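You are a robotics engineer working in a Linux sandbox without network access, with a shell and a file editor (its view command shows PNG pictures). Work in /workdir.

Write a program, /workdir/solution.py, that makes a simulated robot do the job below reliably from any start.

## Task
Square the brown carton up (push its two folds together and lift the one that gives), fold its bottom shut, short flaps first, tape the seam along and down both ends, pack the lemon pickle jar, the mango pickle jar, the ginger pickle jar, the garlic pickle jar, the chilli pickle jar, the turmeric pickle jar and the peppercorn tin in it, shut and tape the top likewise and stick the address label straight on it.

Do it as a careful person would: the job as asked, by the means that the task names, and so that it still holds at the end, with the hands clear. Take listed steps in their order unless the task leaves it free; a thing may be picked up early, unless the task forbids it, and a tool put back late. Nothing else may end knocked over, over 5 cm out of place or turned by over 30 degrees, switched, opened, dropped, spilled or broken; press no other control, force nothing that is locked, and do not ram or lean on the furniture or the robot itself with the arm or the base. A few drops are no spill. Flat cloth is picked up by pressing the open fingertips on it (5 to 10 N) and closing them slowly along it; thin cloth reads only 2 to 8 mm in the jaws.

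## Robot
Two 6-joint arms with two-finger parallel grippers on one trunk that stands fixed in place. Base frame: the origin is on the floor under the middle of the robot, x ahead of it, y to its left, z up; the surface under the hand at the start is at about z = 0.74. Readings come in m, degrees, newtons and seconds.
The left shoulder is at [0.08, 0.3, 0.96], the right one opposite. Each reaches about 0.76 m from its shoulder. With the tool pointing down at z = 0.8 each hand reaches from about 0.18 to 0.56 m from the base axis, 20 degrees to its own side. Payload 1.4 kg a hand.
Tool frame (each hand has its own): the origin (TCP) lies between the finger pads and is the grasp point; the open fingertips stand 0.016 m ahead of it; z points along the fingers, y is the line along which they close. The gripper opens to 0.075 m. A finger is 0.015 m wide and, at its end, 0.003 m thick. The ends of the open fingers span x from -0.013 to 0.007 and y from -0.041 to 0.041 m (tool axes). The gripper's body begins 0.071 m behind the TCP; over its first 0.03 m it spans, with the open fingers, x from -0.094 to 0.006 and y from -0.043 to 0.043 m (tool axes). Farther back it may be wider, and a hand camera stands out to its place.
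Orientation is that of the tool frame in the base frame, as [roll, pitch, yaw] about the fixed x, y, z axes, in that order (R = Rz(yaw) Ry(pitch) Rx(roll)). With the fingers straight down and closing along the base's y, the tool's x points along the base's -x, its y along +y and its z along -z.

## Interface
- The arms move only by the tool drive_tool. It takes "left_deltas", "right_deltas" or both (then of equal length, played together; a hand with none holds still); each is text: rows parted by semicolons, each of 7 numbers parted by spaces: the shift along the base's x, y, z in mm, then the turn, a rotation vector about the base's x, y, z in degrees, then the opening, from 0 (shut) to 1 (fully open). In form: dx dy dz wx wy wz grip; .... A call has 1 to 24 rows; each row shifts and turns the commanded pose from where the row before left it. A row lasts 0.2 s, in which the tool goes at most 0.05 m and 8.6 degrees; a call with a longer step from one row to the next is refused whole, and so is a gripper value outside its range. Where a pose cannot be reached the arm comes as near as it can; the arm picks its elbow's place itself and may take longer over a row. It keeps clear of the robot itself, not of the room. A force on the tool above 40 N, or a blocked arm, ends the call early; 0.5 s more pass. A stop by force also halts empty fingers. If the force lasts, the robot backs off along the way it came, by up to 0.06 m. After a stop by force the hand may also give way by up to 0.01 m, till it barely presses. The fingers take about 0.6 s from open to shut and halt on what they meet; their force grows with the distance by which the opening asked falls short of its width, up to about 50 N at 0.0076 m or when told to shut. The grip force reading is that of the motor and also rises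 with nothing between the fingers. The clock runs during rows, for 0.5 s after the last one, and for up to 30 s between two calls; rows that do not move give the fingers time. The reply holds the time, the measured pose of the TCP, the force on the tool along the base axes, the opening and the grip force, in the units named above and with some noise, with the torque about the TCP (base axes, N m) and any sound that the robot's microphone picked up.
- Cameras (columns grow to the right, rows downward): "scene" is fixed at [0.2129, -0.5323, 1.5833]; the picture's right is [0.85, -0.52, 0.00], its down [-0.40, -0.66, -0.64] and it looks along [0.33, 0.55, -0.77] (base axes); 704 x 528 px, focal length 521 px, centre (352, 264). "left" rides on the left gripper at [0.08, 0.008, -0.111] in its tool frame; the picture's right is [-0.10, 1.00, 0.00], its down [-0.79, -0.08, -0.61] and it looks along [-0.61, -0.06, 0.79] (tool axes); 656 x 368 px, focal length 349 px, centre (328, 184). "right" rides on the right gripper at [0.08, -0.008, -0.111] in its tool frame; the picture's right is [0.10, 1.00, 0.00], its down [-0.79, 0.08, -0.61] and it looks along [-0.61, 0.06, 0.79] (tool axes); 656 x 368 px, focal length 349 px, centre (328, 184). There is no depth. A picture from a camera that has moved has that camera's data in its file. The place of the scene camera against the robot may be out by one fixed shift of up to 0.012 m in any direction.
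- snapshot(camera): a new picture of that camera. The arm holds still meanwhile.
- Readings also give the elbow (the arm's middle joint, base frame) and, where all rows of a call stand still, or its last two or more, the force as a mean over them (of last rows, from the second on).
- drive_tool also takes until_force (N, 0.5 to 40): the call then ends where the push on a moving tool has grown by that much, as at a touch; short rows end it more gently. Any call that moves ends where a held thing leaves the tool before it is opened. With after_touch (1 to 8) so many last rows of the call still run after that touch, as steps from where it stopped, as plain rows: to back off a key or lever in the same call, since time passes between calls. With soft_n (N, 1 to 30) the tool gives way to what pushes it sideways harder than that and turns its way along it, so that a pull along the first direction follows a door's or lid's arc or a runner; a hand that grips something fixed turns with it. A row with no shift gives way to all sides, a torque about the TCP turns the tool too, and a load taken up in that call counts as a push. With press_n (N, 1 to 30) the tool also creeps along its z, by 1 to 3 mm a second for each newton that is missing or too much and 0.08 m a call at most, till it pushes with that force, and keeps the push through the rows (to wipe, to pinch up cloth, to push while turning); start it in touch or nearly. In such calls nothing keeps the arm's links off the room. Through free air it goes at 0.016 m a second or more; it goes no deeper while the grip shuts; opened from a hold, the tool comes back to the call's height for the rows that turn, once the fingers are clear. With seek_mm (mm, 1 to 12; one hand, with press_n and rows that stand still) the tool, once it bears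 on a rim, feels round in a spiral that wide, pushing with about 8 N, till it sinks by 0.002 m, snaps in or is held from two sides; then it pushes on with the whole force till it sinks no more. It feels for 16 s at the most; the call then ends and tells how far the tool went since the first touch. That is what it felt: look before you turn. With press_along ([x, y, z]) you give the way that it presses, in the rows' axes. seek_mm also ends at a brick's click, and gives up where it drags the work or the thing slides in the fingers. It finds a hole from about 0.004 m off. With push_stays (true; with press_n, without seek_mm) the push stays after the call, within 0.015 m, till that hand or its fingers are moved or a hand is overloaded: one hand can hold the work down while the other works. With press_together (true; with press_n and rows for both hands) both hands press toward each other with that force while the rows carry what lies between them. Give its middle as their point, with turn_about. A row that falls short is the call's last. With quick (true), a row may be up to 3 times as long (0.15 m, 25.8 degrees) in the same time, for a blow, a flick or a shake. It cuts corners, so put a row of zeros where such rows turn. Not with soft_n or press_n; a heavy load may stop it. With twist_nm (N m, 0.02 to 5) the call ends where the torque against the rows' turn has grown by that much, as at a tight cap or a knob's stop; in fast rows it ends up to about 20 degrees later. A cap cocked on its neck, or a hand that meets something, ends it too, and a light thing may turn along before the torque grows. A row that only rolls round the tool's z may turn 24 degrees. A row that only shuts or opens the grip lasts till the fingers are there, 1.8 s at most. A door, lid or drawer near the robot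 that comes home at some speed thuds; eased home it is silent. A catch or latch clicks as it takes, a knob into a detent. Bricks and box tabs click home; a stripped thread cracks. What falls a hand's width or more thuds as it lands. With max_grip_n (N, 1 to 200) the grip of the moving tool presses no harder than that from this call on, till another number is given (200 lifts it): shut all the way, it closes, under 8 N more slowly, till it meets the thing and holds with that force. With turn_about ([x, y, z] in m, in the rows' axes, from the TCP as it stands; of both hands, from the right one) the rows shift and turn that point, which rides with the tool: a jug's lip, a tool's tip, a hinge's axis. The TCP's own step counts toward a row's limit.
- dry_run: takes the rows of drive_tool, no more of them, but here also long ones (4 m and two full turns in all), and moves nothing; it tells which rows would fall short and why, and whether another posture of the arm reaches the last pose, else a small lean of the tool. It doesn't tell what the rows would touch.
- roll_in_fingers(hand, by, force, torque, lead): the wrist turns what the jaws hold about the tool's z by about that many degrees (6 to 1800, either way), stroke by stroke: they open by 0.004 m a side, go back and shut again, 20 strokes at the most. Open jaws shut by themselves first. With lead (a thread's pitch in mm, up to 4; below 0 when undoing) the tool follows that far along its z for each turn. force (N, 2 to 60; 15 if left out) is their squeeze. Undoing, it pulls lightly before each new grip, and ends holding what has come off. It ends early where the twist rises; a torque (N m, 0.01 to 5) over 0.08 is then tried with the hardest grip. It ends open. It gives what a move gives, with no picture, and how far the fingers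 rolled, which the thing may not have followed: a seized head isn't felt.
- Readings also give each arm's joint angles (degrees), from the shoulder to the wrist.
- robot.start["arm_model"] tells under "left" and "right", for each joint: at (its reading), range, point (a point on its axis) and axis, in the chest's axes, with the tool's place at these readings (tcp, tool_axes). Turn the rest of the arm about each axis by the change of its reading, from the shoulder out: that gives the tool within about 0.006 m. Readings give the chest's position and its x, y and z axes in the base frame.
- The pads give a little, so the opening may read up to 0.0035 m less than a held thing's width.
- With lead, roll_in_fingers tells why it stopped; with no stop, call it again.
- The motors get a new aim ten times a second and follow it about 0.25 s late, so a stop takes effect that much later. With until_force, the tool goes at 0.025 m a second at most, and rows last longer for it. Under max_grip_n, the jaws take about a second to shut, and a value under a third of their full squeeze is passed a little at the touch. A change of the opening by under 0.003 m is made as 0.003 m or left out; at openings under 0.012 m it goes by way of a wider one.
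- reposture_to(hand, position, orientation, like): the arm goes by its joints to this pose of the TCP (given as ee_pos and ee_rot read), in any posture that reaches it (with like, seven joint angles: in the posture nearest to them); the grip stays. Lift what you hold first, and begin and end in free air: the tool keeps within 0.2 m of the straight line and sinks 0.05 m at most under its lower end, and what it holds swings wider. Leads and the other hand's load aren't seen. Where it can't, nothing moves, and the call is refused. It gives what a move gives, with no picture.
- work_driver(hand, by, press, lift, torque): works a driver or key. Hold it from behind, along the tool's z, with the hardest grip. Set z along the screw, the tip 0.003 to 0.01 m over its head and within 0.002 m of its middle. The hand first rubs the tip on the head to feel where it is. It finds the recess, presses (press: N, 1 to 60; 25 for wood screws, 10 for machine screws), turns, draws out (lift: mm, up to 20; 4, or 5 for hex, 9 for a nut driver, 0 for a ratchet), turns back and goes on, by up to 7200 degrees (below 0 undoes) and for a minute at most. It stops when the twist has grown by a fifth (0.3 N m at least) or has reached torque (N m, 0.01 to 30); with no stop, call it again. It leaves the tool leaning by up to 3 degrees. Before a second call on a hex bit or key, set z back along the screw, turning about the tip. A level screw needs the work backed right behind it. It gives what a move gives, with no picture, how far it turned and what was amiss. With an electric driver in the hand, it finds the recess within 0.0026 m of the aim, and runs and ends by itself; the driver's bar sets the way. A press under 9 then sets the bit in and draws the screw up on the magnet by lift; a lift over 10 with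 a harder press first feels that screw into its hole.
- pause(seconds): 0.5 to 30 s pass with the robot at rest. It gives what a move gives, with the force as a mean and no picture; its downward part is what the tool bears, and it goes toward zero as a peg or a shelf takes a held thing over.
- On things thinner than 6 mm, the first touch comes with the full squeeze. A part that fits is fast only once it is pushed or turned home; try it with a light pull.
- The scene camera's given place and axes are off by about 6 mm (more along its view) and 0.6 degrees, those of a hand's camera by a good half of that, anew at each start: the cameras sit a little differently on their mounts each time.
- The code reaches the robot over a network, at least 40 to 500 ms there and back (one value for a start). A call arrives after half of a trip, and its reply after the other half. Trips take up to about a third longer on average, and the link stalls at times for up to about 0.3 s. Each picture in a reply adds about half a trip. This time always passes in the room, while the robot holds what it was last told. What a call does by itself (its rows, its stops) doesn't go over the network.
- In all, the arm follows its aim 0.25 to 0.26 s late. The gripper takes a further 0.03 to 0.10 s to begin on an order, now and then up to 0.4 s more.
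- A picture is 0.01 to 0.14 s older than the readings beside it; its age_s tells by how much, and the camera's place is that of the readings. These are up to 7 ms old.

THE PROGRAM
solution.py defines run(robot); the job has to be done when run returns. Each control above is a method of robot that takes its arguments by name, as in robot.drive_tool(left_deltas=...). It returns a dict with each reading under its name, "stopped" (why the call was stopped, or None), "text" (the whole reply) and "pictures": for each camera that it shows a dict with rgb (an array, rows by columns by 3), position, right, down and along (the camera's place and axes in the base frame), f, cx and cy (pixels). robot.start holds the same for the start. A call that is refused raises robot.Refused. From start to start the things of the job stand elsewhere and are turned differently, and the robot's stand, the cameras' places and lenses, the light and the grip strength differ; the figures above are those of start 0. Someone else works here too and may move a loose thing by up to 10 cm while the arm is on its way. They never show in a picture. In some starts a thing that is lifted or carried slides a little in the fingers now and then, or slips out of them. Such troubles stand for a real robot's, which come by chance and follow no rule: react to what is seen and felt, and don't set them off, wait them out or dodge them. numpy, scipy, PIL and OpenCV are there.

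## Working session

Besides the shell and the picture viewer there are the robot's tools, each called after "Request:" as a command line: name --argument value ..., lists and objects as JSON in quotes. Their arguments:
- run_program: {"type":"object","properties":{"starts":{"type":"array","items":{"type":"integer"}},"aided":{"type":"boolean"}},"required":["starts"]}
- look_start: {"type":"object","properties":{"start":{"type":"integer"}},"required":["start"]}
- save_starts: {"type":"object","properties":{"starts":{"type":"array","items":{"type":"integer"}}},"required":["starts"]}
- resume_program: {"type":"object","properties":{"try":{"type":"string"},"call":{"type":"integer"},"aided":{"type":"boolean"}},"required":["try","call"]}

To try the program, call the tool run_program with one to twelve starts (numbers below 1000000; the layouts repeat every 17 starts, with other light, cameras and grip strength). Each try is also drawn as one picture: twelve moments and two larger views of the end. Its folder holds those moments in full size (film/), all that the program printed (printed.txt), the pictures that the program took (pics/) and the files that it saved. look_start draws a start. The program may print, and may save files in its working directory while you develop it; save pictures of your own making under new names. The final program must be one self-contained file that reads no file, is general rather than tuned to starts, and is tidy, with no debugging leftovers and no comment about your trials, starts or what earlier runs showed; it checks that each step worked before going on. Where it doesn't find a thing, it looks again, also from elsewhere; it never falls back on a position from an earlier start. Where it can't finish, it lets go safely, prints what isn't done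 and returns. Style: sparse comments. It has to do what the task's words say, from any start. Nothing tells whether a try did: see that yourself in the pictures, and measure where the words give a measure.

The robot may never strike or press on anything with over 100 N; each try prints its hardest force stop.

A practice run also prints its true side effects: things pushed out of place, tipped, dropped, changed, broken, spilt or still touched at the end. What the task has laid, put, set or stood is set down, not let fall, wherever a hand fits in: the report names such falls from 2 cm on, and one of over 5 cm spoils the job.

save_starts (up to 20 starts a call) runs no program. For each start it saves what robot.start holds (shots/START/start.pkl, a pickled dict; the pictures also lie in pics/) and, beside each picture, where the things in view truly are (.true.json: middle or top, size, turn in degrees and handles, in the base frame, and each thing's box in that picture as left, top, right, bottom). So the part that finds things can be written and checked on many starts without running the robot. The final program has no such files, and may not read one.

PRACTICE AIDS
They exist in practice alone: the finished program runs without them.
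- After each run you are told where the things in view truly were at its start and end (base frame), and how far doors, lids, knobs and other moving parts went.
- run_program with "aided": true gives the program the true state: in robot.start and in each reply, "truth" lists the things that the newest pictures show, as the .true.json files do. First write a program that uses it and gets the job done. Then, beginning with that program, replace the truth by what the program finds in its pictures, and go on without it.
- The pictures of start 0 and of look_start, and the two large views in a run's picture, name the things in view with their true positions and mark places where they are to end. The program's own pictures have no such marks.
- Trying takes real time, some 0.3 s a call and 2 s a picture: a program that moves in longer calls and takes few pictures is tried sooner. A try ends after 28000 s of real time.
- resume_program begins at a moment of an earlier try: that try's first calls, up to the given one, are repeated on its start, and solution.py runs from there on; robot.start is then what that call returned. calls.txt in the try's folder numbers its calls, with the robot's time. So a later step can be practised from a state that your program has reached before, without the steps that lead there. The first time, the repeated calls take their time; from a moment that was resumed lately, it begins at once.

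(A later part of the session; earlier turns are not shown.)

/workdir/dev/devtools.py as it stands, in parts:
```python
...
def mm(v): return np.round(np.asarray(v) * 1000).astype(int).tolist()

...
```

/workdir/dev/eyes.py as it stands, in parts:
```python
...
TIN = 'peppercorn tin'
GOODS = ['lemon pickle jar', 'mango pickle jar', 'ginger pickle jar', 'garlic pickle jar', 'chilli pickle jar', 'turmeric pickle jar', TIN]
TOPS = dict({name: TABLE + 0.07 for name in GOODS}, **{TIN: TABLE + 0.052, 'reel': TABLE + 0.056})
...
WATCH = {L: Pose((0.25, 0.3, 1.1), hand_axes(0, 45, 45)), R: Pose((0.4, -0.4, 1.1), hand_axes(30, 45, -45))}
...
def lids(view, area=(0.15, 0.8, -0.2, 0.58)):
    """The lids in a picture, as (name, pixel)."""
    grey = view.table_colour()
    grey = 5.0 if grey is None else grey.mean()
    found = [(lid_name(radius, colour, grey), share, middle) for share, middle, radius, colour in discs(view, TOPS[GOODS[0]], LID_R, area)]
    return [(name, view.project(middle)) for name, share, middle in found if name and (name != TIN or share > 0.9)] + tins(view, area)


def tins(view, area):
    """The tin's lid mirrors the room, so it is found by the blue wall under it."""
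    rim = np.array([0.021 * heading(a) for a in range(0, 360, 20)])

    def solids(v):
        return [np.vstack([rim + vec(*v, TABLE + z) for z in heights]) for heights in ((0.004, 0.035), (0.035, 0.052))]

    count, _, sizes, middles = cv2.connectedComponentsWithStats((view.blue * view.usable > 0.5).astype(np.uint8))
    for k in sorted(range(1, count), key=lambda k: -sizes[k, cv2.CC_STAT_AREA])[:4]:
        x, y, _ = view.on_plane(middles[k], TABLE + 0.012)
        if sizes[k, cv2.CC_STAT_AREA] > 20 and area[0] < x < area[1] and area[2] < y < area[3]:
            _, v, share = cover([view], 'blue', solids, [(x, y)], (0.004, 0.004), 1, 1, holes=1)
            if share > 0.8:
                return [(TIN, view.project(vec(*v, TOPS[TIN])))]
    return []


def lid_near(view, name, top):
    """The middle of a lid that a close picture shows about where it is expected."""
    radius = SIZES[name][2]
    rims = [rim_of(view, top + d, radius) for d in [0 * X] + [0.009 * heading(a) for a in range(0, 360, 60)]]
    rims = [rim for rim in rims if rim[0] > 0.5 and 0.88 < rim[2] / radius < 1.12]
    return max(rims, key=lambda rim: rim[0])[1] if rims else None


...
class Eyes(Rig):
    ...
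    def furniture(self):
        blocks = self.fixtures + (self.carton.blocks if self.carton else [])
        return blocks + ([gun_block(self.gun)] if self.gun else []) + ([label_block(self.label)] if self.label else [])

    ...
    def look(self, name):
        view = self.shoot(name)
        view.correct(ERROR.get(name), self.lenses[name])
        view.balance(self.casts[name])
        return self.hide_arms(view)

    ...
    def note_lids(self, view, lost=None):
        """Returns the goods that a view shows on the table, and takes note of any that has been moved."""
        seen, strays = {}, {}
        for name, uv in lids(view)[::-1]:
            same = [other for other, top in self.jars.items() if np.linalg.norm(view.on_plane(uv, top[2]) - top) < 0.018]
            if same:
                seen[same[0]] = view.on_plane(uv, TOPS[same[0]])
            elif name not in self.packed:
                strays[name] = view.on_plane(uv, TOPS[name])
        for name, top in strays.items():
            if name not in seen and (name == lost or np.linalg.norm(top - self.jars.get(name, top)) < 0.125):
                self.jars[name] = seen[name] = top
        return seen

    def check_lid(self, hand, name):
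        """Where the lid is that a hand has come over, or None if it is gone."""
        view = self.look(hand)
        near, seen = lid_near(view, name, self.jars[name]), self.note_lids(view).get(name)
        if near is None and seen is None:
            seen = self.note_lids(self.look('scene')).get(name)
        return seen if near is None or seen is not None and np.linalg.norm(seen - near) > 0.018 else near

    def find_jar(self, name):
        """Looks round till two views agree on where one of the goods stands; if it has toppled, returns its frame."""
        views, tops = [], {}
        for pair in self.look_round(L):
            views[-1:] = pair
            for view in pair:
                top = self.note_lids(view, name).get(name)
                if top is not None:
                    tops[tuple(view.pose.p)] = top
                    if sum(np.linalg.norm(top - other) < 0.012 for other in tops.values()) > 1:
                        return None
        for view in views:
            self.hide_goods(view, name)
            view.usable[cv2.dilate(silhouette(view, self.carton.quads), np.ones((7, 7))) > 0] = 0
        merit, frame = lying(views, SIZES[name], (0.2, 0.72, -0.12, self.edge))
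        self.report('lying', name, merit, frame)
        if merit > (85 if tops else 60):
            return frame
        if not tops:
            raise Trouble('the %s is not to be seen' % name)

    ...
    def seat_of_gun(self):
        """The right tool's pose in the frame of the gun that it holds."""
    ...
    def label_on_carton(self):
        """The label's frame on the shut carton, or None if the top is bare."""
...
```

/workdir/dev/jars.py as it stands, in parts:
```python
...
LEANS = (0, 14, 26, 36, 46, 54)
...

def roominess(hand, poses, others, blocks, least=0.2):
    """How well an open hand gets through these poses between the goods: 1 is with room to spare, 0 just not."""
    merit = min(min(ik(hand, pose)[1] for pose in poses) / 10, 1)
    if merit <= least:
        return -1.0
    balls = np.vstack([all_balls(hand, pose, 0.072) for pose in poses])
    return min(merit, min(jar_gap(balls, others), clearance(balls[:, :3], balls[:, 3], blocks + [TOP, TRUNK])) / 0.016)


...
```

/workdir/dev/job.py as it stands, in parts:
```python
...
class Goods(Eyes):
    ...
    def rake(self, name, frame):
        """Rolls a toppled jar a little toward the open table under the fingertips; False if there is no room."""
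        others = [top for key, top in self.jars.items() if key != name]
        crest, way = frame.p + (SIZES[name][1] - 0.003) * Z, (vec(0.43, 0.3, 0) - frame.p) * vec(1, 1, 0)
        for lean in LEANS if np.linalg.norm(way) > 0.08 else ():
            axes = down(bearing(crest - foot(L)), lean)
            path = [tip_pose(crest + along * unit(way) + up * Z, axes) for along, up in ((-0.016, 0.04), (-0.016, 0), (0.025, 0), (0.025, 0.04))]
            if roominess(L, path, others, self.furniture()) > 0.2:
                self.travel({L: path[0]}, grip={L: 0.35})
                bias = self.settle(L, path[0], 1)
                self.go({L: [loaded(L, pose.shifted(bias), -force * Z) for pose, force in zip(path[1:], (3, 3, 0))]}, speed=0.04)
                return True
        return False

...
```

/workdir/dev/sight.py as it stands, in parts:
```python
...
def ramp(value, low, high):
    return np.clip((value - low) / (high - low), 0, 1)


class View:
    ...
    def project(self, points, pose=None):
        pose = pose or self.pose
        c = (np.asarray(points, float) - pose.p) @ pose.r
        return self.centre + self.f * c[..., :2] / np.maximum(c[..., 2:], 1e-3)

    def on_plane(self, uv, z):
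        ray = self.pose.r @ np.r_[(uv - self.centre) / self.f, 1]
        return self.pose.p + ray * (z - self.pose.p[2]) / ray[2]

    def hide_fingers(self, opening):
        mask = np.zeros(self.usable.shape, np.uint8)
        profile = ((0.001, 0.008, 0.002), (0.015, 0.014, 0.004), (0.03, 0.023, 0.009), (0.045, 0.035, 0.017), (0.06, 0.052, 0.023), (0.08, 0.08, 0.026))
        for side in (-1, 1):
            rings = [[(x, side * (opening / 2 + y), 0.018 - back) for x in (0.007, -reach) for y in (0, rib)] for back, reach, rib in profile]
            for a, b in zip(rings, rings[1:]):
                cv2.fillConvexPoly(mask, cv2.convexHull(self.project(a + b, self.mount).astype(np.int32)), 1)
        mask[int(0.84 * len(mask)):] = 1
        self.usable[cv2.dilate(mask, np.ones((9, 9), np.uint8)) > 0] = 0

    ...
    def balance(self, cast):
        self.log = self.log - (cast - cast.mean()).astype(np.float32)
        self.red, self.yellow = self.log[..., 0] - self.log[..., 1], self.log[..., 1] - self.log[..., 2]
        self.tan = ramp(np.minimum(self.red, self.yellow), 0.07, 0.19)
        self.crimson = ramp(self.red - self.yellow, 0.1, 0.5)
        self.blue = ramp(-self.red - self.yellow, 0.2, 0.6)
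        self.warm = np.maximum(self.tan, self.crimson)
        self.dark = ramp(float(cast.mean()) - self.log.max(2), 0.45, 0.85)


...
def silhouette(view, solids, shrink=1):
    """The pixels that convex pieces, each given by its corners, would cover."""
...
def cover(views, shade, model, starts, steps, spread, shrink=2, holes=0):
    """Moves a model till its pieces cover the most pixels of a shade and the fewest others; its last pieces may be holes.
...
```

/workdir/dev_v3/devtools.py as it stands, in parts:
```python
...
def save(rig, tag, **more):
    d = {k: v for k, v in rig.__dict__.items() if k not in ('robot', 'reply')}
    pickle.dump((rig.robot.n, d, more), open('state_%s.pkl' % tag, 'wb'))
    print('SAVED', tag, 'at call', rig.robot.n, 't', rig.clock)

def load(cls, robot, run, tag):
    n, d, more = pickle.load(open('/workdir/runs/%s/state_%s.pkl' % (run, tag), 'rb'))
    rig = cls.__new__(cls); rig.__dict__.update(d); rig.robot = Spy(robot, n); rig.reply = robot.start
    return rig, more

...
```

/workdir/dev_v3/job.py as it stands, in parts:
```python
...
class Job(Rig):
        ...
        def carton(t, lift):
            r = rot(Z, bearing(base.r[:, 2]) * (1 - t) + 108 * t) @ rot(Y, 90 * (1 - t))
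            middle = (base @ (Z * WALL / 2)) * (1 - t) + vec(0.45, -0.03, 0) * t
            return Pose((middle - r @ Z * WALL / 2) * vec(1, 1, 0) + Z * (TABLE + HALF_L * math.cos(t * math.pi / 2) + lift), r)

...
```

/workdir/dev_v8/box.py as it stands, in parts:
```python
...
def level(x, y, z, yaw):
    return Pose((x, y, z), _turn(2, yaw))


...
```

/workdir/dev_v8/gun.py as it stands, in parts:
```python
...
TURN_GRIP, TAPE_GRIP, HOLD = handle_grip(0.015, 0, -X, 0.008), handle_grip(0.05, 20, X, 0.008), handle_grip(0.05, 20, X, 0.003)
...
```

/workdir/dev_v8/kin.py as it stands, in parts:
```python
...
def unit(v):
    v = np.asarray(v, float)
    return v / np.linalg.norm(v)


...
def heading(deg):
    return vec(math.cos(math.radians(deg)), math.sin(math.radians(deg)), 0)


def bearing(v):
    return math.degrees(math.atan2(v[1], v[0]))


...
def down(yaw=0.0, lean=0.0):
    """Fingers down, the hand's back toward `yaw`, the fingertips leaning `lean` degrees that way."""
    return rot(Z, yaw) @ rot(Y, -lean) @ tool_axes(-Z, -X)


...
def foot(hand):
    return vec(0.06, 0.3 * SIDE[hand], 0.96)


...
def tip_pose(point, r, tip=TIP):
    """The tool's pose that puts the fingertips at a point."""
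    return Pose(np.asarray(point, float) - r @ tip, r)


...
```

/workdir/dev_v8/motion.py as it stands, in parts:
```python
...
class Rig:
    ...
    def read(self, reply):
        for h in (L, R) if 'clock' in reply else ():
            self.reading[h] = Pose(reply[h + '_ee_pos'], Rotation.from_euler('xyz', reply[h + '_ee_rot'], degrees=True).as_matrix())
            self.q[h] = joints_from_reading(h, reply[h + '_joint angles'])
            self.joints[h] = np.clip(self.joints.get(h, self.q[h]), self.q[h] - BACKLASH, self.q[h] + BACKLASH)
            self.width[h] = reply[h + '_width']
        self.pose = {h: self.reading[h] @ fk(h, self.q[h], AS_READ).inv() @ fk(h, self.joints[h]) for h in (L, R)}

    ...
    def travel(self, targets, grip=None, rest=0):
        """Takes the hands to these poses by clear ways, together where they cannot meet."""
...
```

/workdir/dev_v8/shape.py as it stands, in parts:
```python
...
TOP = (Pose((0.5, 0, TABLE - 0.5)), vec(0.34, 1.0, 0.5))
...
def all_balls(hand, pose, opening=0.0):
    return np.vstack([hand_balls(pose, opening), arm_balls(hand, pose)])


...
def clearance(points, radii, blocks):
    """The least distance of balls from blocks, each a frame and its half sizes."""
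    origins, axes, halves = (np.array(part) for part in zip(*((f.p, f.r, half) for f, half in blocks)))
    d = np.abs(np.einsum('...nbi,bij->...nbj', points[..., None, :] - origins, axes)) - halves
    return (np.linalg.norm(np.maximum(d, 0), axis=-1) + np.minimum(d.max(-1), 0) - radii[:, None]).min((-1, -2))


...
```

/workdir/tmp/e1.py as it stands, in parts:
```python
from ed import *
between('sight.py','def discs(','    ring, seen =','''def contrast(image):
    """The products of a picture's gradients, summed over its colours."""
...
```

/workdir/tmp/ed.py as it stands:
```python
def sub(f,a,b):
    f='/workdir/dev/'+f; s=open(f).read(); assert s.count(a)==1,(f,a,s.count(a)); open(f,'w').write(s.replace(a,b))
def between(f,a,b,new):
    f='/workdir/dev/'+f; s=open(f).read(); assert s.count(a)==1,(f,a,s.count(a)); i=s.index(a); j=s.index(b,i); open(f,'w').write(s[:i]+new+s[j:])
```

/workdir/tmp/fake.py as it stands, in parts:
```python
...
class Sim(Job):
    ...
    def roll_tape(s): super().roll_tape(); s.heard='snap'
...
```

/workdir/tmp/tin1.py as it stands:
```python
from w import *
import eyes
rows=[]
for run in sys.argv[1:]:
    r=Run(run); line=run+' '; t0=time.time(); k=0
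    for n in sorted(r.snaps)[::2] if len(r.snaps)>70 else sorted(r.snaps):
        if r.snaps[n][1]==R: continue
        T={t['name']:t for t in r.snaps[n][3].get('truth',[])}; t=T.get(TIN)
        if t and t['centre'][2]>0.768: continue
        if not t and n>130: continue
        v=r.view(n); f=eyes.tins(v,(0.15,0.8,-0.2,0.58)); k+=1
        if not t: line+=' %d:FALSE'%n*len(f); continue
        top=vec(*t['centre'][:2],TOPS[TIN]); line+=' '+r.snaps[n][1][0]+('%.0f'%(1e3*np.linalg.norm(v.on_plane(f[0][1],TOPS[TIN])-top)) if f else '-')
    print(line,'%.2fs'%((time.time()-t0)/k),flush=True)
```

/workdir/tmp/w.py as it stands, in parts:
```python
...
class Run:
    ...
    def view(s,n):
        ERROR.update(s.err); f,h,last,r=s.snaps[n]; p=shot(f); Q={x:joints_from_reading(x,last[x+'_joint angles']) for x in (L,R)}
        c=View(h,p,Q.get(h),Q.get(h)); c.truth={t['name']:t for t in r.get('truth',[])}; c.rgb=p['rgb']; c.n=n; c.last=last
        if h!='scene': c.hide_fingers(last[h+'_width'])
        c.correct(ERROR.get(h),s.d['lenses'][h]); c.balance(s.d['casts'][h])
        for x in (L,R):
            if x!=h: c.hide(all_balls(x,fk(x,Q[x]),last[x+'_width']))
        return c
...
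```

View /workdir/tmp/m.png

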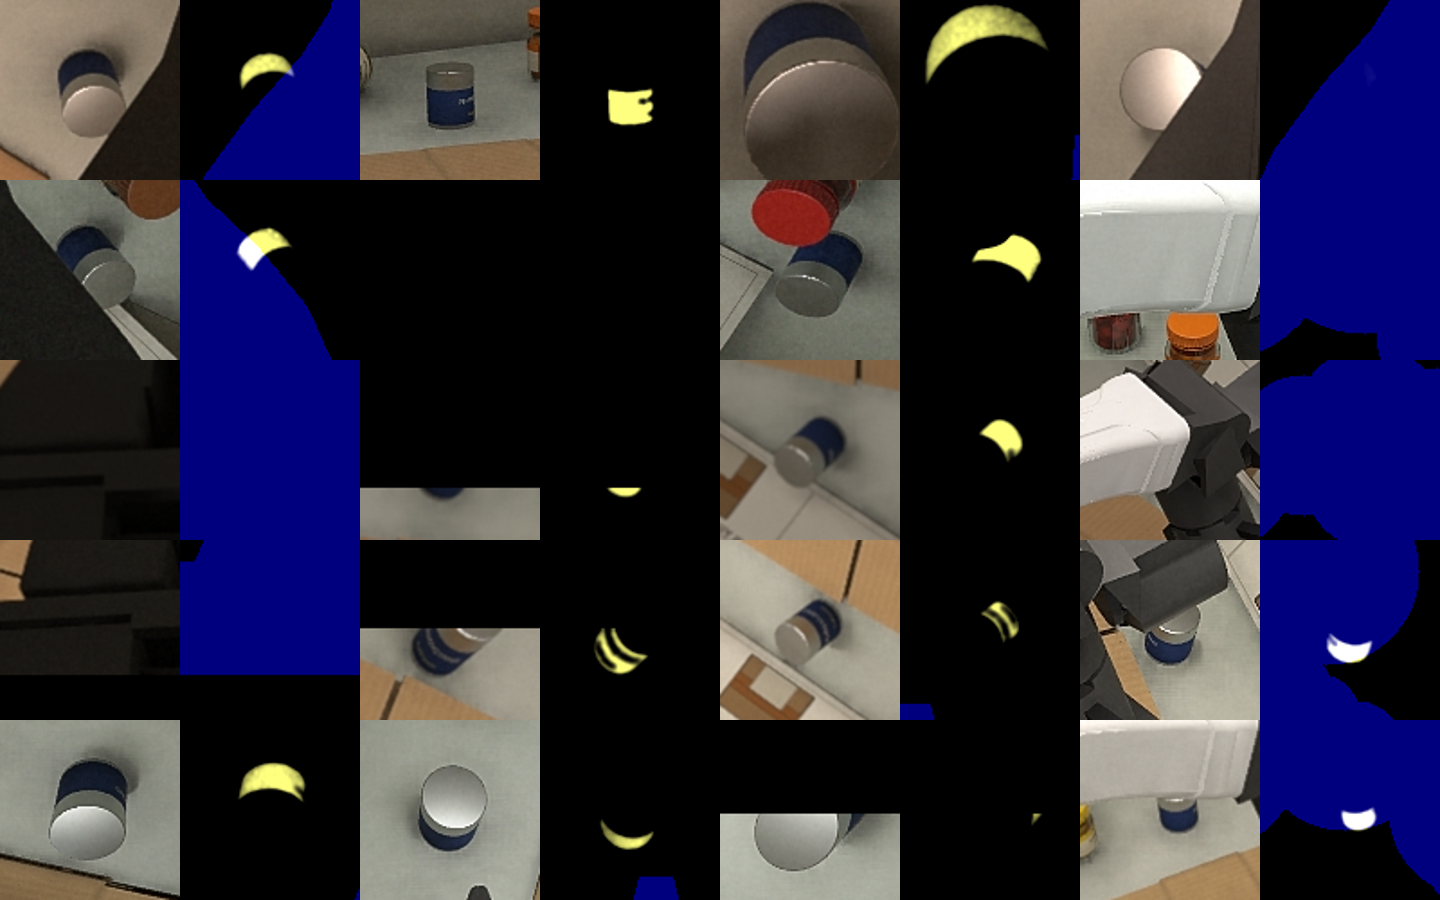

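```bash
cd /workdir/tmp; python - <<'E'
from ed import *
sub('sight.py',"ramp(-self.red - self.yellow, 0.2, 0.6)","cv2.morphologyEx(ramp(-self.red - self.yellow, 0.2, 0.6), cv2.MORPH_CLOSE, np.ones((7, 7)))")
between('eyes.py','def tins(','def lid_near(','''def tins(view, area):
    """The tin's lid mirrors the room, so it is found by the blue band under it."""
    count, blobs, sizes, middles = cv2.connectedComponentsWithStats((view.blue * view.usable > 0.5).astype(np.uint8))
    for k in sorted(range(1, count), key=lambda k: -sizes[k, cv2.CC_STAT_AREA])[:4]:
        front = view.on_plane(middles[k], TABLE + 0.02)
        toward = bearing(view.pose.p - front)
        arc = np.array([[0.021 * heading(toward + a) + z * Z for z in (0.004, 0.035)] for a in range(-80, 81, 20)])

        def band(v):
            return np.hstack([arc[1:], arc[:-1]]) + vec(*v, TABLE)

        if sizes[k, cv2.CC_STAT_AREA] > 60 and area[0] < front[0] < area[1] and area[2] < front[1] < area[3]:
            v = cover([view], 'blue', band, [(front - 0.015 * heading(toward))[:2]], (0.004, 0.004), 1, 1)[1]
            blob, model = blobs == k, silhouette(view, band(v)) > 0
            if (blob & model).sum() > 0.68 * (blob | model).sum():
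                return [(TIN, view.project(vec(*v, TOPS[TIN])))]
    return []


''')
E
sed -i "s/ else '-')/ else '-'*int(v.blue[v.usable>.5].sum()>150))/; s/line+=' '+r.snaps\[n\]\[1\]\[0\]+/line+=(' '+r.snaps[n][1][0])*bool(f or v.blue[v.usable>.5].sum()>150)+/" tin1.py
OMP_NUM_THREADS=1 python tin1.py 101_start11 097_start{6,9,14,15} 094_start{0,1} & OMP_NUM_THREADS=1 python tin1.py 094_start{2,3,4,5,7,8,10,12,13,16}; wait
```

```text
094_start2  l- l- s1 l- s4 0.05s
101_start11  l11 s11 l- s9 l- s11 l2 s11 s9 s9 l- s10 l9 s14 0.07s
097_start6  l- l5 l5 l- l6 l5 l5 l5 l6 l3 l6 l- 0.05s
094_start3  l1 l2 l1 l- l9 0.07s
097_start9  l6 l- s3 l3 l- s3 l7 s3 l- s1 l- s3 s2 s3 l8 l- 0.06s
094_start4  l- l2 s1 s4 l1 l3 s3 s3 s3 s2 s- s3 s2 s1 s2 s3 s2 s3 0.06s
097_start14  l- l- s3 l- s3 s3 s3 s3 s3 l- 0.06s
097_start15  l3 l- l2 s3 s3 l2 s2 l- s3 l- s3 s3 l- l5 0.06s
094_start5  l5 l- l- s- s- s- s- s- s- s- s- s- s- s- l- s- l- s- s- s- s- s- s- s- s- s- s- s- l- s- s- s- l- s- s- s- 0.06s
094_start7  l- l2 s2 l- l3 0.05s
094_start0  l- l- l- s2 s4 l- l- l- l- l- l2 l- l- l- l- l- 0.06s
094_start8  l- l1 l4 l3 s5 l4 0.06s
094_start1  l- l- l4 s3 l- l2 l- l- l- l1 l- l- 0.06s
094_start10  l- l6 l4 s4 s4 s4 s4 s4 s4 s4 s4 0.05s
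094_start12  l- l- s- s- s- s- s- s- s- s- s- s- s- l- s- l- l2 0.04s
094_start13  l- l- l- s4 s4 0.05s
094_start16  l- l4 l3 l- s3 s3 s2 s- s2 s3 s2 s2 s3 s3 s2 s2 s2 s3 0.04s
```

```bash
cd /workdir/tmp; cat > tin3.py <<'E'
from w import *
import eyes
ims=[]
for run,ns in (('101_start11',(114,115,131,117)),('094_start5',None),('094_start12',None),('094_start0',None)):
    r=Run(run); row=[]
    for n in ns or sorted(r.snaps)[::2]:
        if r.snaps[n][1]==R or len(row)>=7: continue
        v=r.view(n); t=v.truth.get(TIN)
        if not t or t['centre'][2]>.768 or v.blue[v.usable>.5].sum()<150: continue
        f=eyes.tins(v,(0.15,0.8,-0.2,0.58))
        if ns: print(n,[(k[:3],mm((v.on_plane(uv,TOPS[k])-v.truth[k]['centre'])[:2])) for k,uv in lids(v) if k in v.truth])
        elif f or (r.snaps[n][1]=='scene' and len(row)>2): continue
        c=vec(*t['centre'][:2],TABLE); toward=bearing(v.pose.p-c); im=Image.fromarray(v.rgb).resize((v.rgb.shape[1]*2,v.rgb.shape[0]*2),Image.BICUBIC); d=ImageDraw.Draw(im)
        for z in (0.004,0.035): d.line([tuple(2*v.project(c+0.021*heading(toward+a)+z*Z)+1) for a in range(-80,81,20)],fill=(255,255,0))
        uv=2*v.project(c+0.02*Z); row.append(np.array(im.crop((uv[0]-100,uv[1]-100,uv[0]+100,uv[1]+100)).resize((200,200))))
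    ims.append(np.hstack((row+[row[0]*0]*8)[:7]))
Image.fromarray(np.vstack(ims)).save('m.png')
E
python tin3.py
```

```text
114 [('tur', [1, -1])]
115 [('chi', [-7, -8]), ('pep', [-4, -8])]
131 []
117 [('man', [2, -2])]
```

View /workdir/tmp/m.png

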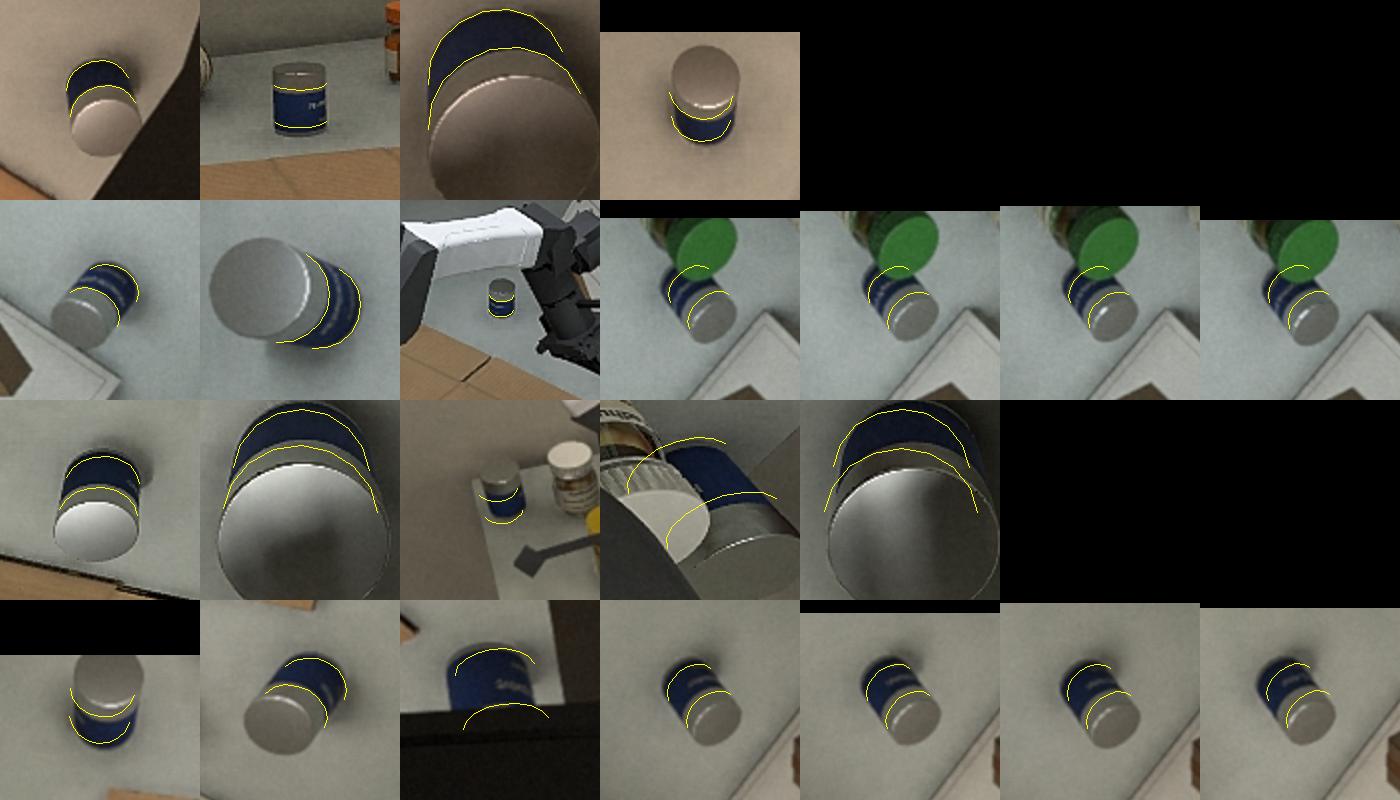

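```bash
cd /workdir/tmp; cat > tin4.py <<'E'
from w import *
import eyes,inspect
src=inspect.getsource(eyes.tins).replace("            if (blob &","            print(view.n,'iou %.2f'%((blob & model).sum()/(blob | model).sum()),blob.sum(),model.sum(),'err',mm(v-view.truth[TIN]['centre'][:2]),'start',mm((front - 0.015 * heading(toward))[:2]-view.truth[TIN]['centre'][:2]))\n            if (blob &")
ns=dict(eyes.__dict__,mm=mm); exec(src,ns)
for run,k in (('101_start11',(114,117,131)),('094_start0',None),('094_start12',None)):
    r=Run(run)
    for n in k or [n for n in sorted(r.snaps) if r.snaps[n][1]==L and n<130]:
        v=r.view(n)
        if TIN in v.truth: ns['tins'](v,(0.15,0.8,-0.2,0.58))
E
python tin4.py
```

```text
114 iou 0.56 248 444 err [1, 1] start [-3, 1]
117 iou 0.59 225 380 err [1, -4] start [-3, -5]
131 iou 0.62 862 1392 err [0, 0] start [-3, -2]
7 iou 0.59 261 440 err [-4, -3] start [-5, -7]
11 iou 0.63 389 619 err [-1, -3] start [-5, -4]
14 iou 0.23 102 448 err [-3, 0] start [-9, -8]
36 iou 0.64 773 1187 err [0, -6] start [-8, -3]
86 iou 0.29 141 491 err [-6, -1] start [-8, 7]
99 iou 0.62 306 495 err [-6, -1] start [-12, 1]
110 iou 0.59 293 495 err [-8, -1] start [-10, 1]
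122 iou 0.60 289 484 err [-7, 2] start [-11, 2]
4 iou 0.68 429 631 err [-1, 3] start [-3, 5]
7 iou 0.41 121 292 err [-1, -2] start [-5, -4]
59 iou 0.55 689 1244 err [-1, 2] start [-5, 1]
```

```bash
cd /workdir/tmp; sed -i 's/> 0.68 \* (blob/> 0.5 * (blob/' ../dev/eyes.py; OMP_NUM_THREADS=1 python tin1.py 101_start11 097_start{6,9,14,15} 094_start{0,1} & OMP_NUM_THREADS=1 python tin1.py 094_start{2,3,4,5,7,8,10,12,13,16}; wait; ls; cat fake.py
```

```text
094_start2  l2 l4 s1 l- s4 0.05s
101_start11  l11 s11 l2 s9 l4 s11 l2 s11 s9 s9 l0 s10 l9 s14 0.07s
097_start6  l- l5 l5 l- l6 l5 l5 l5 l6 l3 l6 l4 0.05s
094_start3  l1 l2 l1 l- l9 0.07s
097_start9  l6 l3 s3 l3 l16 s3 l7 s3 l7 s1 l3 s3 s2 s3 l8 l- 0.06s
094_start4  l1 l2 s1 s4 l1 l3 s3 s3 s3 s2 s3 s3 s2 s1 s2 s3 s2 s3 0.06s
097_start14  l- l- s3 l- s3 s3 s3 s3 s3 l- 0.06s
097_start15  l3 l2 l2 s3 s3 l2 s2 l4 s3 l2 s3 s3 l17 l5 0.06s
094_start5  l5 l2 l0 s6 s- s- s- s- s- s- s- s- s- s- l- s- l- s- s- s- s- s- s- s- s- s- s- s- l- s- s- s- l- s- s- s- 0.06s
094_start7  l1 l2 s2 l- l3 0.06s
094_start0  l5 l3 l6 s2 s4 l8 l8 l4 l9 l7 l2 l6 l5 l6 l7 l4 0.06s
094_start8  l- l1 l4 l3 s5 l4 0.06s
094_start1  l5 l3 l4 s3 l- l2 l8 l5 l- l1 l8 l6 0.06s
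094_start10  l5 l6 l4 s4 s4 s4 s6 s10 s7 s7 s4 s4 s4 s4 s4 0.06s
094_start12  l4 l2 s12 s12 s11 s12 s10 s9 s9 s11 s11 s12 s12 s12 l- s14 l3 l2 0.06s
094_start13  l- l- l- s4 s4 0.04s
094_start16  l4 l4 l3 l- s3 s3 s2 s5 s2 s3 s2 s2 s3 s3 s2 s2 s2 s3 0.05s
__pycache__
a.png
a1.py
a2.py
a3.py
a4.py
a5.py
b.png
bd.py
c.png
c1.py
cal.pkl
chk1.py
chk2.py
d.png
e1.py
e2.py
e3.py
ed.py
fake.py
fr.py
fr2.pkl
fr2.py
fr3.py
fx.py
g0.png
g1.png
g1.py
g10.png
g11.png
g12.png
g13.png
g2.png
g3.png
g4.png
g5.png
g6.png
g7.png
g8.png
g9.png
gu.py
gu2.py
h1.py
k1.pkl
k1.py
k1prev.py
k2.py
k3.py
k4.py
k5.py
keep.pkl
lay.py
lb.py
lg.py
ly.pkl
ly0.py
ly1.py
ly2.py
ly3.py
ly4.py
ly5.py
ly6.py
ly7.py
ly8.py
m.png
m.sh
m1.png
mont.py
o2
ov.py
ov0.png
ov1.png
ov2.png
p.sh
pb.py
pick.py
pick2.py
pk.py
rp.py
sb.py
sb2.py
scan1.py
search1.py
search2.py
sg.py
sg2.py
sg3.py
su.py
su2.py
t.py
t12.py
t12b.py
tin.pkl
tin.py
tin1.py
tin2.py
tin3.py
tin4.py
v1.py
v2.py
v3.py
v4.py
v5.py
v6.py
w.py
wall.py
import sys,pickle,time,traceback; sys.path.insert(0,'/workdir/dev')
from job import *
from layouts import layout
np.set_printoptions(precision=3,suppress=True,linewidth=170)
GUN={0:(.34,-.387),1:(.29,-.437),2:(.34,-.487),5:(.34,-.387),6:(.34,-.387),11:(.34,-.437),13:(.39,-.337),14:(.34,-.387),16:(.39,-.387),4:(.39,-.437),7:(.29,-.437),12:(.39,-.437),10:(.39,-.437),15:(.39,-.337),3:(.34,-.337)}
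class Fake:
    class Refused(Exception): pass
    def __init__(s,start):
        st=pickle.load(open('/workdir/shots/%d/start.pkl'%start,'rb')); s.clock=0; s.low=99
        s.p={h:Pose(st[h+'_ee_pos'],Rotation.from_euler('xyz',st[h+'_ee_rot'],degrees=True).as_matrix()) for h in (L,R)}; s.w={L:.075,R:.075}; s.obj={L:0,R:0}; s.start=s.reply()
    def reply(s):
        d={'clock':s.clock,'stopped':None,'text':''}
        for h in (L,R):
            d[h+'_ee_pos']=s.p[h].p; d[h+'_ee_rot']=Rotation.from_matrix(s.p[h].r).as_euler('xyz',degrees=True); d[h+'_joint angles']=reading_from_joints(h,ik(h,s.p[h])[0]); d[h+'_width']=max(s.w[h],s.obj[h])
        return d
    def drive_tool(s,**a):
        rows={h:[np.array(r.split(),float) for r in a[h+'_deltas'].split(';')] for h in (L,R) if h+'_deltas' in a}
        for i in range(len(next(iter(rows.values())))):
            for h in rows:
                r=rows[h][i]; s.p[h]=Pose(s.p[h].p+r[:3]/1000,rexp(np.radians(r[3:6]))@s.p[h].r); s.w[h]=r[6]*.075; s.low=min(s.low,ik(h,s.p[h])[1])
            s.clock+=.2
        s.clock+=.8
        return s.reply()
    def reposture_to(s,**a): return s.reply()
import job; job.lid_near=lambda v,n,t:t; _loaded=job.loaded
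class Sim(Job):
    def __init__(s,start):
        super().__init__(Fake(start)); s.T=layout(start); s.n=start; s.moves=[]
    def survey(s):
        for pair in zip(SURVEY[L][::-1], SURVEY[R]):
            s.travel({h: Pose(point, hand_axes(*axes)) for h, (point, axes) in zip((L, R), pair)}, grip={L: 0, R: 0}, rest=1)
        T=s.T; c=T.get('brown carton') or {'centre':[.43,-.02],'yaw':-85}
        s.carton=Carton(LYING,(*c['centre'][:2],c['yaw']+180),[2]); s.guesses=[s.carton]
        s.jars={n:vec(*T[n]['centre'][:2],TOPS[n]) for n in GOODS}; l=T['address label']
        s.label=level(*l['centre'][:2],LABEL_Z,l['yaw']+90); s.gun=level(*GUN.get(s.n,(.34,-.387)),.769,0); s.fence()
    def look(s,name): return None
    def note_lids(s,view,lost=None): return dict(s.jars)
    def find_gun(s,views,guess=None): pass
    def find_label(s,views): pass
    def fit_carton(s,views,guesses): s.guesses=[s.carton]; return True
    def report(s,*a): pass
    def take(s,hand,name,lean):
        s.robot.obj[hand]=.045; s.moves.append('%s%s%d'%(hand[0].upper()*(hand==R),name[:2],lean)); return super().take(hand,name,lean)
    def jaws(s,h,g,force=200):
        if g: s.robot.obj[h]=0
        elif force==200: s.robot.obj[h]=.021 if h==R else .003
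        super().jaws(h,g,force)
    def square(s):
        job.loaded=lambda h,p,f,point=None: (_loaded(h,p,f), p)[1]
        d=np.linalg.norm
        class N:
            def __getattr__(s_,k): return getattr(np,k)
        try:
            s.sq=True; super().square()
        finally: job.loaded=_loaded; s.sq=False
    sq=False
    def tip(s,h): return super().tip(h)-(0.006*s.carton.frame.r[:,0] if s.sq else 0)
    def stand_up(s): s.robot.obj[L]=.003; super().stand_up()
    def ready_gun(s):
        super().ready_gun(); b=moved(s.gun,GUN_BALLS); s.moves.append("[gun %.0f]"%(1e3*clearance(b[:,:3],b[:,3],s.carton.blocks)))
    def roll_tape(s): super().roll_tape(); s.heard='snap'
def go(n):
    s=Sim(n); t=time.time(); out=[]
    for what,step in STEPS:
        s.robot.low=99
        try: getattr(s,step.__name__)()
        except Trouble as e:
            tb=[f for f in traceback.extract_tb(e.__traceback__) if 'job.py' in f.filename]
            out.append('FAIL %s: %s %s'%(what,e,[f.lineno for f in tb])); break
        if s.robot.low<2: out.append('%s %.0f'%(step.__name__,s.robot.low))
    return '%d cpu %.0f robot %.0f %s | %s'%(n,time.time()-t,s.robot.clock,' '.join(s.moves),'; '.join(out))
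if __name__=='__main__':
    from multiprocessing import Pool
    with Pool(2) as p:
        for r in p.imap(go,[int(a) for a in sys.argv[1:]] or range(17)): print(r,flush=True)
```

```bash
cd /workdir/tmp; python - <<'E'
from ed import *
between('eyes.py',"        if near is None and seen is None:","    def find_jar(",'''        if near is not None and np.linalg.norm(near - self.jars[name]) < 0.02:
            return near
        return self.jars[name] if seen is None and name in self.note_lids(self.look('scene')) else seen

''')
s=open('fake.py').read()
s=s.replace("s.label=level(*l","s.edge=EDGE.get(s.n,0.47); s.label=level(*l").replace("class Fake:","EDGE={11:0.482}\nclass Fake:")
s=s.replace("    def note_lids(","    def check_lid(s,hand,name): return s.jars[name]\n    def seat_of_gun(s): return TAPE_GRIP\n    def label_on_carton(s): s.travel(WATCH); return s.carton.frame@level(0,0.034,0.002,0)\n    def note_lids(")
s=s.replace("def roll_tape(s): super().roll_tape(); s.heard='snap'","def roll_tape(s): s.heard='rip snap'; super().roll_tape()")
s=s.replace("        T=s.T; c=","        T=s.T; EDGE.setdefault(s.n,max(0.47,max(T[n]['centre'][1] for n in GOODS)+0.04)); c=")
open('fake.py','w').write(s)
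E
(OMP_NUM_THREADS=1 timeout 560 python fake.py > fake.out 2>&1 &) ; sleep 1
```

```text
(no output)
```

Request:
resume_program --try "097_start11" --call 106 --aided true

```text
start 11: the program ran to its end; ended at 839 s after 424 calls; force stops 0; side effects: none; picture: runs/102_start11/film.png
truly, at the start (base frame, m): lemon pickle jar middle [0.309, 0.192, 0.775], turned -137.0 degrees; brown carton inside top [0.434, 0.013, 0.824], turned -101.0 degrees; mango pickle jar middle [0.397, 0.37, 0.775], turned -34.0 degrees; ginger pickle jar middle [0.48, 0.359, 0.775], turned 13.0 degrees; garlic pickle jar middle [0.606, 0.123, 0.775], turned -96.0 degrees; chilli pickle jar middle [0.637, -0.006, 0.775], turned 4.0 degrees; turmeric pickle jar middle [0.67, 0.308, 0.775], turned -163.0 degrees; peppercorn tin middle [0.465, 0.23, 0.766], turned 60.0 degrees; address label middle [0.646, -0.319, 0.815], turned -100.0 degrees; red tape gun middle [0.434, -0.42, 0.769], turned 0.0 degrees; brown carton left bottom flap middle [0.397, 0.051, 0.748], turned to 0.0 degrees (shut 90.0, open 0.0); lemon half middle [0.435, -0.635, 0.757], turned -90.0 degrees; lemon coaster middle [0.435, -0.635, 0.743], turned -90.0 degrees; brown carton front bottom flap middle [0.388, 0.022, 0.742], turned to -0.0 degrees (shut 90.0, open 0.0); brown carton right bottom flap middle [0.357, -0.166, 0.745], turned to -0.0 degrees (shut 90.0, open 0.0); slatted press cage middle [0.345, -0.7, 0.768], turned -90.0 degrees
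truly, at the end (base frame, m): brown carton middle [0.472, 0.006, 0.742], turned -99.0 degrees; lemon pickle jar middle [0.514, 0.367, 0.775], turned 25.0 degrees; brown carton inside top [0.43, 0.013, 0.823], turned -99.0 degrees; mango pickle jar middle [0.454, 0.32, 0.775], turned 62.0 degrees; ginger pickle jar middle [0.32, 0.404, 0.775], turned -130.0 degrees; garlic pickle jar middle [0.651, 0.147, 0.765], turned -21.0 degrees; chilli pickle jar middle [0.416, 0.439, 0.775], turned 83.0 degrees; turmeric pickle jar middle [0.52, 0.282, 0.775], turned 179.0 degrees; peppercorn tin middle [0.496, 0.423, 0.766], turned 100.0 degrees; address label middle [0.646, -0.319, 0.815], turned -100.0 degrees; red tape gun middle [0.434, -0.42, 0.769], turned 0.0 degrees; brown carton right wall middle [0.44, -0.182, 0.745], turned to 2.0 degrees (shut 90.0, open 0.0); lemon half middle [0.435, -0.635, 0.757], turned -90.0 degrees; brown carton right bottom flap middle [0.357, -0.167, 0.745], turned to -0.0 degrees (shut 90.0, open 0.0); brown carton right top flap middle [0.524, -0.195, 0.745], turned to 0.2 degrees (shut 90.0, open 0.0); lemon coaster middle [0.435, -0.635, 0.743], turned -90.0 degrees
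truly, parts that move: brown carton left bottom flap turns from 90 (shut) to 0 (open) degrees: 0 at the start, 0 to 0 on the way, 0 at the end; brown carton front bottom flap turns from 90 (shut) to 0 (open) degrees: -0 at the start, -0 to -0 on the way, 0 at the end; brown carton right bottom flap turns from 90 (shut) to 0 (open) degrees: -0 at the start, -0 to -0 on the way, -0 at the end; brown carton left top flap turns from 90 (shut) to 0 (open) degrees: 0.2 at the start, 0.2 to 0.2 on the way, 0.2 at the end; brown carton front top flap turns from 90 (shut) to 0 (open) degrees: -0 at the start, -0 to -0 on the way, -0 at the end; brown carton left wall turns from 90 (shut) to 0 (open) degrees: 2 at the start, 2 to 2 on the way, 2 at the end; brown carton right wall turns from 90 (shut) to 0 (open) degrees: 2 at the start, 2 to 2 on the way, 2 at the end; brown carton right top flap turns from 90 (shut) to 0 (open) degrees: 0.2 at the start, 0.2 to 0.2 on the way, 0.2 at the end
```

```bash
cd /workdir; cut -c1-200 runs/102_start11/notes.txt; cat tmp/fake.out
```

```text
== garlic pickle jar 112
#128 lying garlic merit 126 at [650, 146] lid 70 ERR [-1, -1] 1 tilt 90
#132 lid pepper lean 0 was [0, 0] now [0, 0]
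#159 lying garlic merit 171 at [650, 144] lid 70 ERR [-1, -3] 1 tilt 90
#162 lid turmer lean 36 was [-5, -4] now [-1, -2]
#189 lying garlic merit 158 at [650, 144] lid 70 ERR [-1, -3] 1 tilt 90
#193 lid turmer lean 0 was [-9, -21] now None
#219 lying garlic merit 166 at [650, 144] lid 70 ERR [-1, -3] 1 tilt 90
#222 lid chilli lean 46 was [0, 0] now [-1, -1]
#248 lying garlic merit 154 at [652, 146] lid 70 ERR [1, -1] 1 tilt 90
#252 lid ginger lean 0 was [0, 0] now None
#268 lying ginger merit 97 at [450, 344] lid -150 ERR [0, -1] 0 tilt 90
#296 lying ginger merit 184 at [414, 262] lid -80 ERR [0, -2] -0 tilt 90
#340 lying garlic merit 154 at [652, 146] lid 70 ERR [1, -1] 1 tilt 90
#343 lid pepper lean 0 was [-9, -25] now [2, -1]
#359 lying garlic merit 157 at [652, 146] lid 70 ERR [1, -1] 1 tilt 90
#363 lid mango  lean 0 was [-9, -28] now None
#395 lying garlic merit 157 at [650, 144] lid 70 ERR [-1, -3] 1 tilt 90
#398 lid mango  lean 0 was [1, 1] now [3, 1]
#425 lying garlic merit 149 at [652, 144] lid 70 ERR [1, -3] 1 tilt 90
#429 lid lemon  lean 0 was [0, 0] now None
#445 lying lemon  merit 103 at [302, 110] lid -90 ERR [-1, 10] 3 tilt 90
#473 lying lemon  merit 156 at [354, 310] lid -90 ERR [0, 0] -2 tilt 90
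#507 lying garlic merit 154 at [650, 144] lid 70 ERR [-1, -3] 1 tilt 90
#510 lid lemon  lean 0 was [-3, -1] now [1, -1]
!! the garlic pickle jar cannot be stood up again
#530 carton lying [466, 9] [81.  1.] share 0.96 ERR [-6, 3] -0.1 true [2.]
garlic pickle jar {'name': 'garlic pickle jar', 'centre': [0.651, 0.147, 0.765], 'size': [0.05, 0.05, 0.07], 'yaw': -21.0, 'tilt': 90, 'foot_top_z': [0.738, 0.792]}
0 cpu 9 robot 932 ch36 le0 [gun 72] [gun 72] le35 ma46 ma0 gi46 gi0 ga0 ch0 tu0 pe0 [gun 97] | 
1 cpu 9 robot 950 pe36 ch36 le0 gi0 [gun 92] [gun 92] le35 ma0 gi0 ga0 ch0 tu26 tu0 pe0 [gun 122] | 
2 cpu 9 robot 934 pe0 gi0 ch0 le0 [gun 137] [gun 137] le35 ma0 gi0 ga0 ch0 tu0 pe0 [gun 175] | 
3 cpu 8 robot 953 le54 gi0 ma0 [gun 15] [gun 15] le35 ma0 gi0 ga0 ch26 ch0 tu0 pe36 pe0 [gun 30] | 
4 cpu 9 robot 922 ch0 gi0 ma0 [gun 78] [gun 78] le35 ma0 gi0 ga0 ch0 tu0 pe0 [gun 110] | 
5 cpu 7 robot 933 ch0 le0 ma0 [gun 72] [gun 72] le35 ma0 gi0 ga36 ga0 ch0 tu0 pe36 pe0 [gun 97] | 
6 cpu 8 robot 973 tu26 ch0 ma0 ch0 [gun 72] [gun 72] le35 ma0 gi26 gi0 ga0 ch0 tu0 pe36 pe0 [gun 97] | 
7 cpu 9 robot 958 pe36 ch36 tu0 le0 ga0 ma0 [gun 92] [gun 92] le35 ma0 gi0 ga0 ch0 tu0 pe0 [gun 122] | 
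8 cpu 10 robot 934 gi36 ga0 ma0 ch0 [gun 72] [gun 72] le35 ma0 gi0 ga0 ch0 tu0 pe0 [gun 97] | 
9 cpu 10 robot 1019 ch46 ma26 gi0 tu0 le0 Rpe36 pe14 le26 [gun 72] [gun 72] le35 ma0 gi0 ga0 ch0 tu0 pe0 [gun 97] | 
10 cpu 10 robot 973 tu26 le0 ga0 ma0 [gun 78] [gun 78] le35 ma0 gi0 ga0 ch26 ch0 tu0 pe46 pe0 [gun 110] | 
11 cpu 8 robot 985 ch46 ga26 pe0 le0 le0 [gun 82] [gun 82] le35 ma0 gi0 ga0 ch46 ch0 tu36 tu0 pe0 [gun 111] | 
12 cpu 10 robot 975 tu46 ga26 pe0 le0 gi0 [gun 78] [gun 78] le35 ma0 gi0 ga0 ch26 ch0 tu0 pe0 [gun 110] | 
13 cpu 9 robot 1037 ch36 gi0 le0 gi26 [gun 12] [gun 12] le35 ma36 ma0 gi26 gi0 ga26 ga0 ch0 tu36 tu0 pe46 pe0 [gun 34] | 
14 cpu 12 robot 971 pe36 le0 gi0 tu26 [gun 72] [gun 72] le35 ma0 gi0 ga14 ga0 ch0 tu26 tu0 pe0 [gun 97] | 
15 cpu 8 robot 953 pe46 gi0 le0 [gun 12] [gun 12] le35 ma0 gi0 ga0 ch36 ch0 tu26 tu0 pe0 [gun 34] | 
16 cpu 8 robot 981 pe54 ch0 tu0 ch0 [gun 67] [gun 67] le35 ma36 ma0 gi36 gi0 ga0 ch0 tu0 pe0 [gun 99] | 
```

```bash
cd /workdir/tmp; python - <<'E'
from ed import *
sub('eyes.py',"if np.linalg.norm(view.on_plane(uv, top[2]) - top) < 0.018]","if view.miss(uv, top) < 0.018]")
sub('sight.py',"    def hide_fingers(","""    def miss(self, uv, point):
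        \"\"\"How far a pixel's ray passes by a point.\"\"\"
        return np.linalg.norm(np.cross(unit(self.on_plane(uv, TABLE) - self.pose.p), point - self.pose.p))

    def hide_fingers(""")
E
cat > ly9.py <<'E'
from w import *
n,d,err=pickle.load(open('/workdir/runs/097_start11/state_2.pkl','rb')); ERROR.update(err)
g=Job.__new__(Job); g.__dict__.update(d); print(g.fixtures[0])
for c in (vec(.65,.145,.787),vec(.63,.22,.787),vec(.63,.14,.787),vec(.68,.3,.787),vec(.63,.46,.787)):
  way=unit((vec(.43,.3,0)-c)*vec(1,1,0)); print(c,[np.round(np.linalg.norm((c-foot(L))[:2]),3)],end=' ')
  for lean in (46,54,60,66):
    path=[tip_pose(c+a*way+u*Z,down(bearing(c-foot(L)),lean)) for a,u in ((-0.016, 0.04), (-0.016, 0), (0.025, 0), (0.025, 0.04))]
    b=np.vstack([all_balls(L,p,0.072) for p in path]); b2=np.vstack([all_balls(L,p,0.026) for p in path])
    print('|',lean,round(min(ik(L,p)[1] for p in path),1),mm([clearance(x[:,:3],x[:,3],g.fixtures) for x in (b,b2)]),mm(clearance(b[:,:3],b[:,3],[TOP])),end=' ')
  print()
E
python ly9.py
```

```text
(Pose([ 0.923 -0.002  0.9  ], z[0.139 0.    0.99 ] x[ 0.99   0.    -0.139]), array([0.23 , 0.238, 0.18 ]))
[0.65  0.145 0.787] [np.float64(0.61)] | 46 30.8 [0, 6] 40 | 54 46.1 [1, 7] 35 | 60 54.4 [1, 7] 19 | 66 42.4 [1, 7] 3 
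[0.63  0.22  0.787] [np.float64(0.576)] | 46 47.9 [27, 26] 40 | 54 60.9 [28, 26] 35 | 60 48.6 [28, 27] 19 | 66 36.3 [28, 27] 3 
[0.63  0.14  0.787] [np.float64(0.592)] | 46 39.8 [20, 26] 40 | 54 55.1 [21, 27] 35 | 60 51.6 [21, 27] 19 | 66 39.4 [21, 27] 3 
[0.68  0.3   0.787] [np.float64(0.62)] | 46 26.1 [8, 23] 40 | 54 41.3 [14, 32] 35 | 60 51.3 [19, 39] 19 | 66 43.6 [20, 41] 3 
[0.63  0.46  0.787] [np.float64(0.592)] | 46 41.0 [-29, -15] 40 | 54 56.3 [-25, -11] 35 | 60 51.2 [-22, -7] 19 | 66 39.0 [-19, -4] 3 
```

```bash
cd /workdir/tmp; python - <<'E'
from ed import *
sub('jars.py',"least=0.2):","least=0.2, opening=0.072):")
sub('jars.py',"all_balls(hand, pose, 0.072) for pose in poses","all_balls(hand, pose, opening) for pose in poses")
sub('job.py',"""        for lean in LEANS if np.linalg.norm(way) > 0.08 else ():
            axes = down(bearing(crest - foot(L)), lean)""","""        for yaw, lean in itertools.product((0, 25, -25, 45), LEANS) if np.linalg.norm(way) > 0.08 else ():
            axes = down(bearing(crest - foot(L)) + yaw, lean)""")
sub('job.py',"if roominess(L, path, others, self.furniture()) > 0.2:","if roominess(L, path, others, self.furniture(), opening=0.026) > 0.1:")
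E
```

```text
(no output)
```

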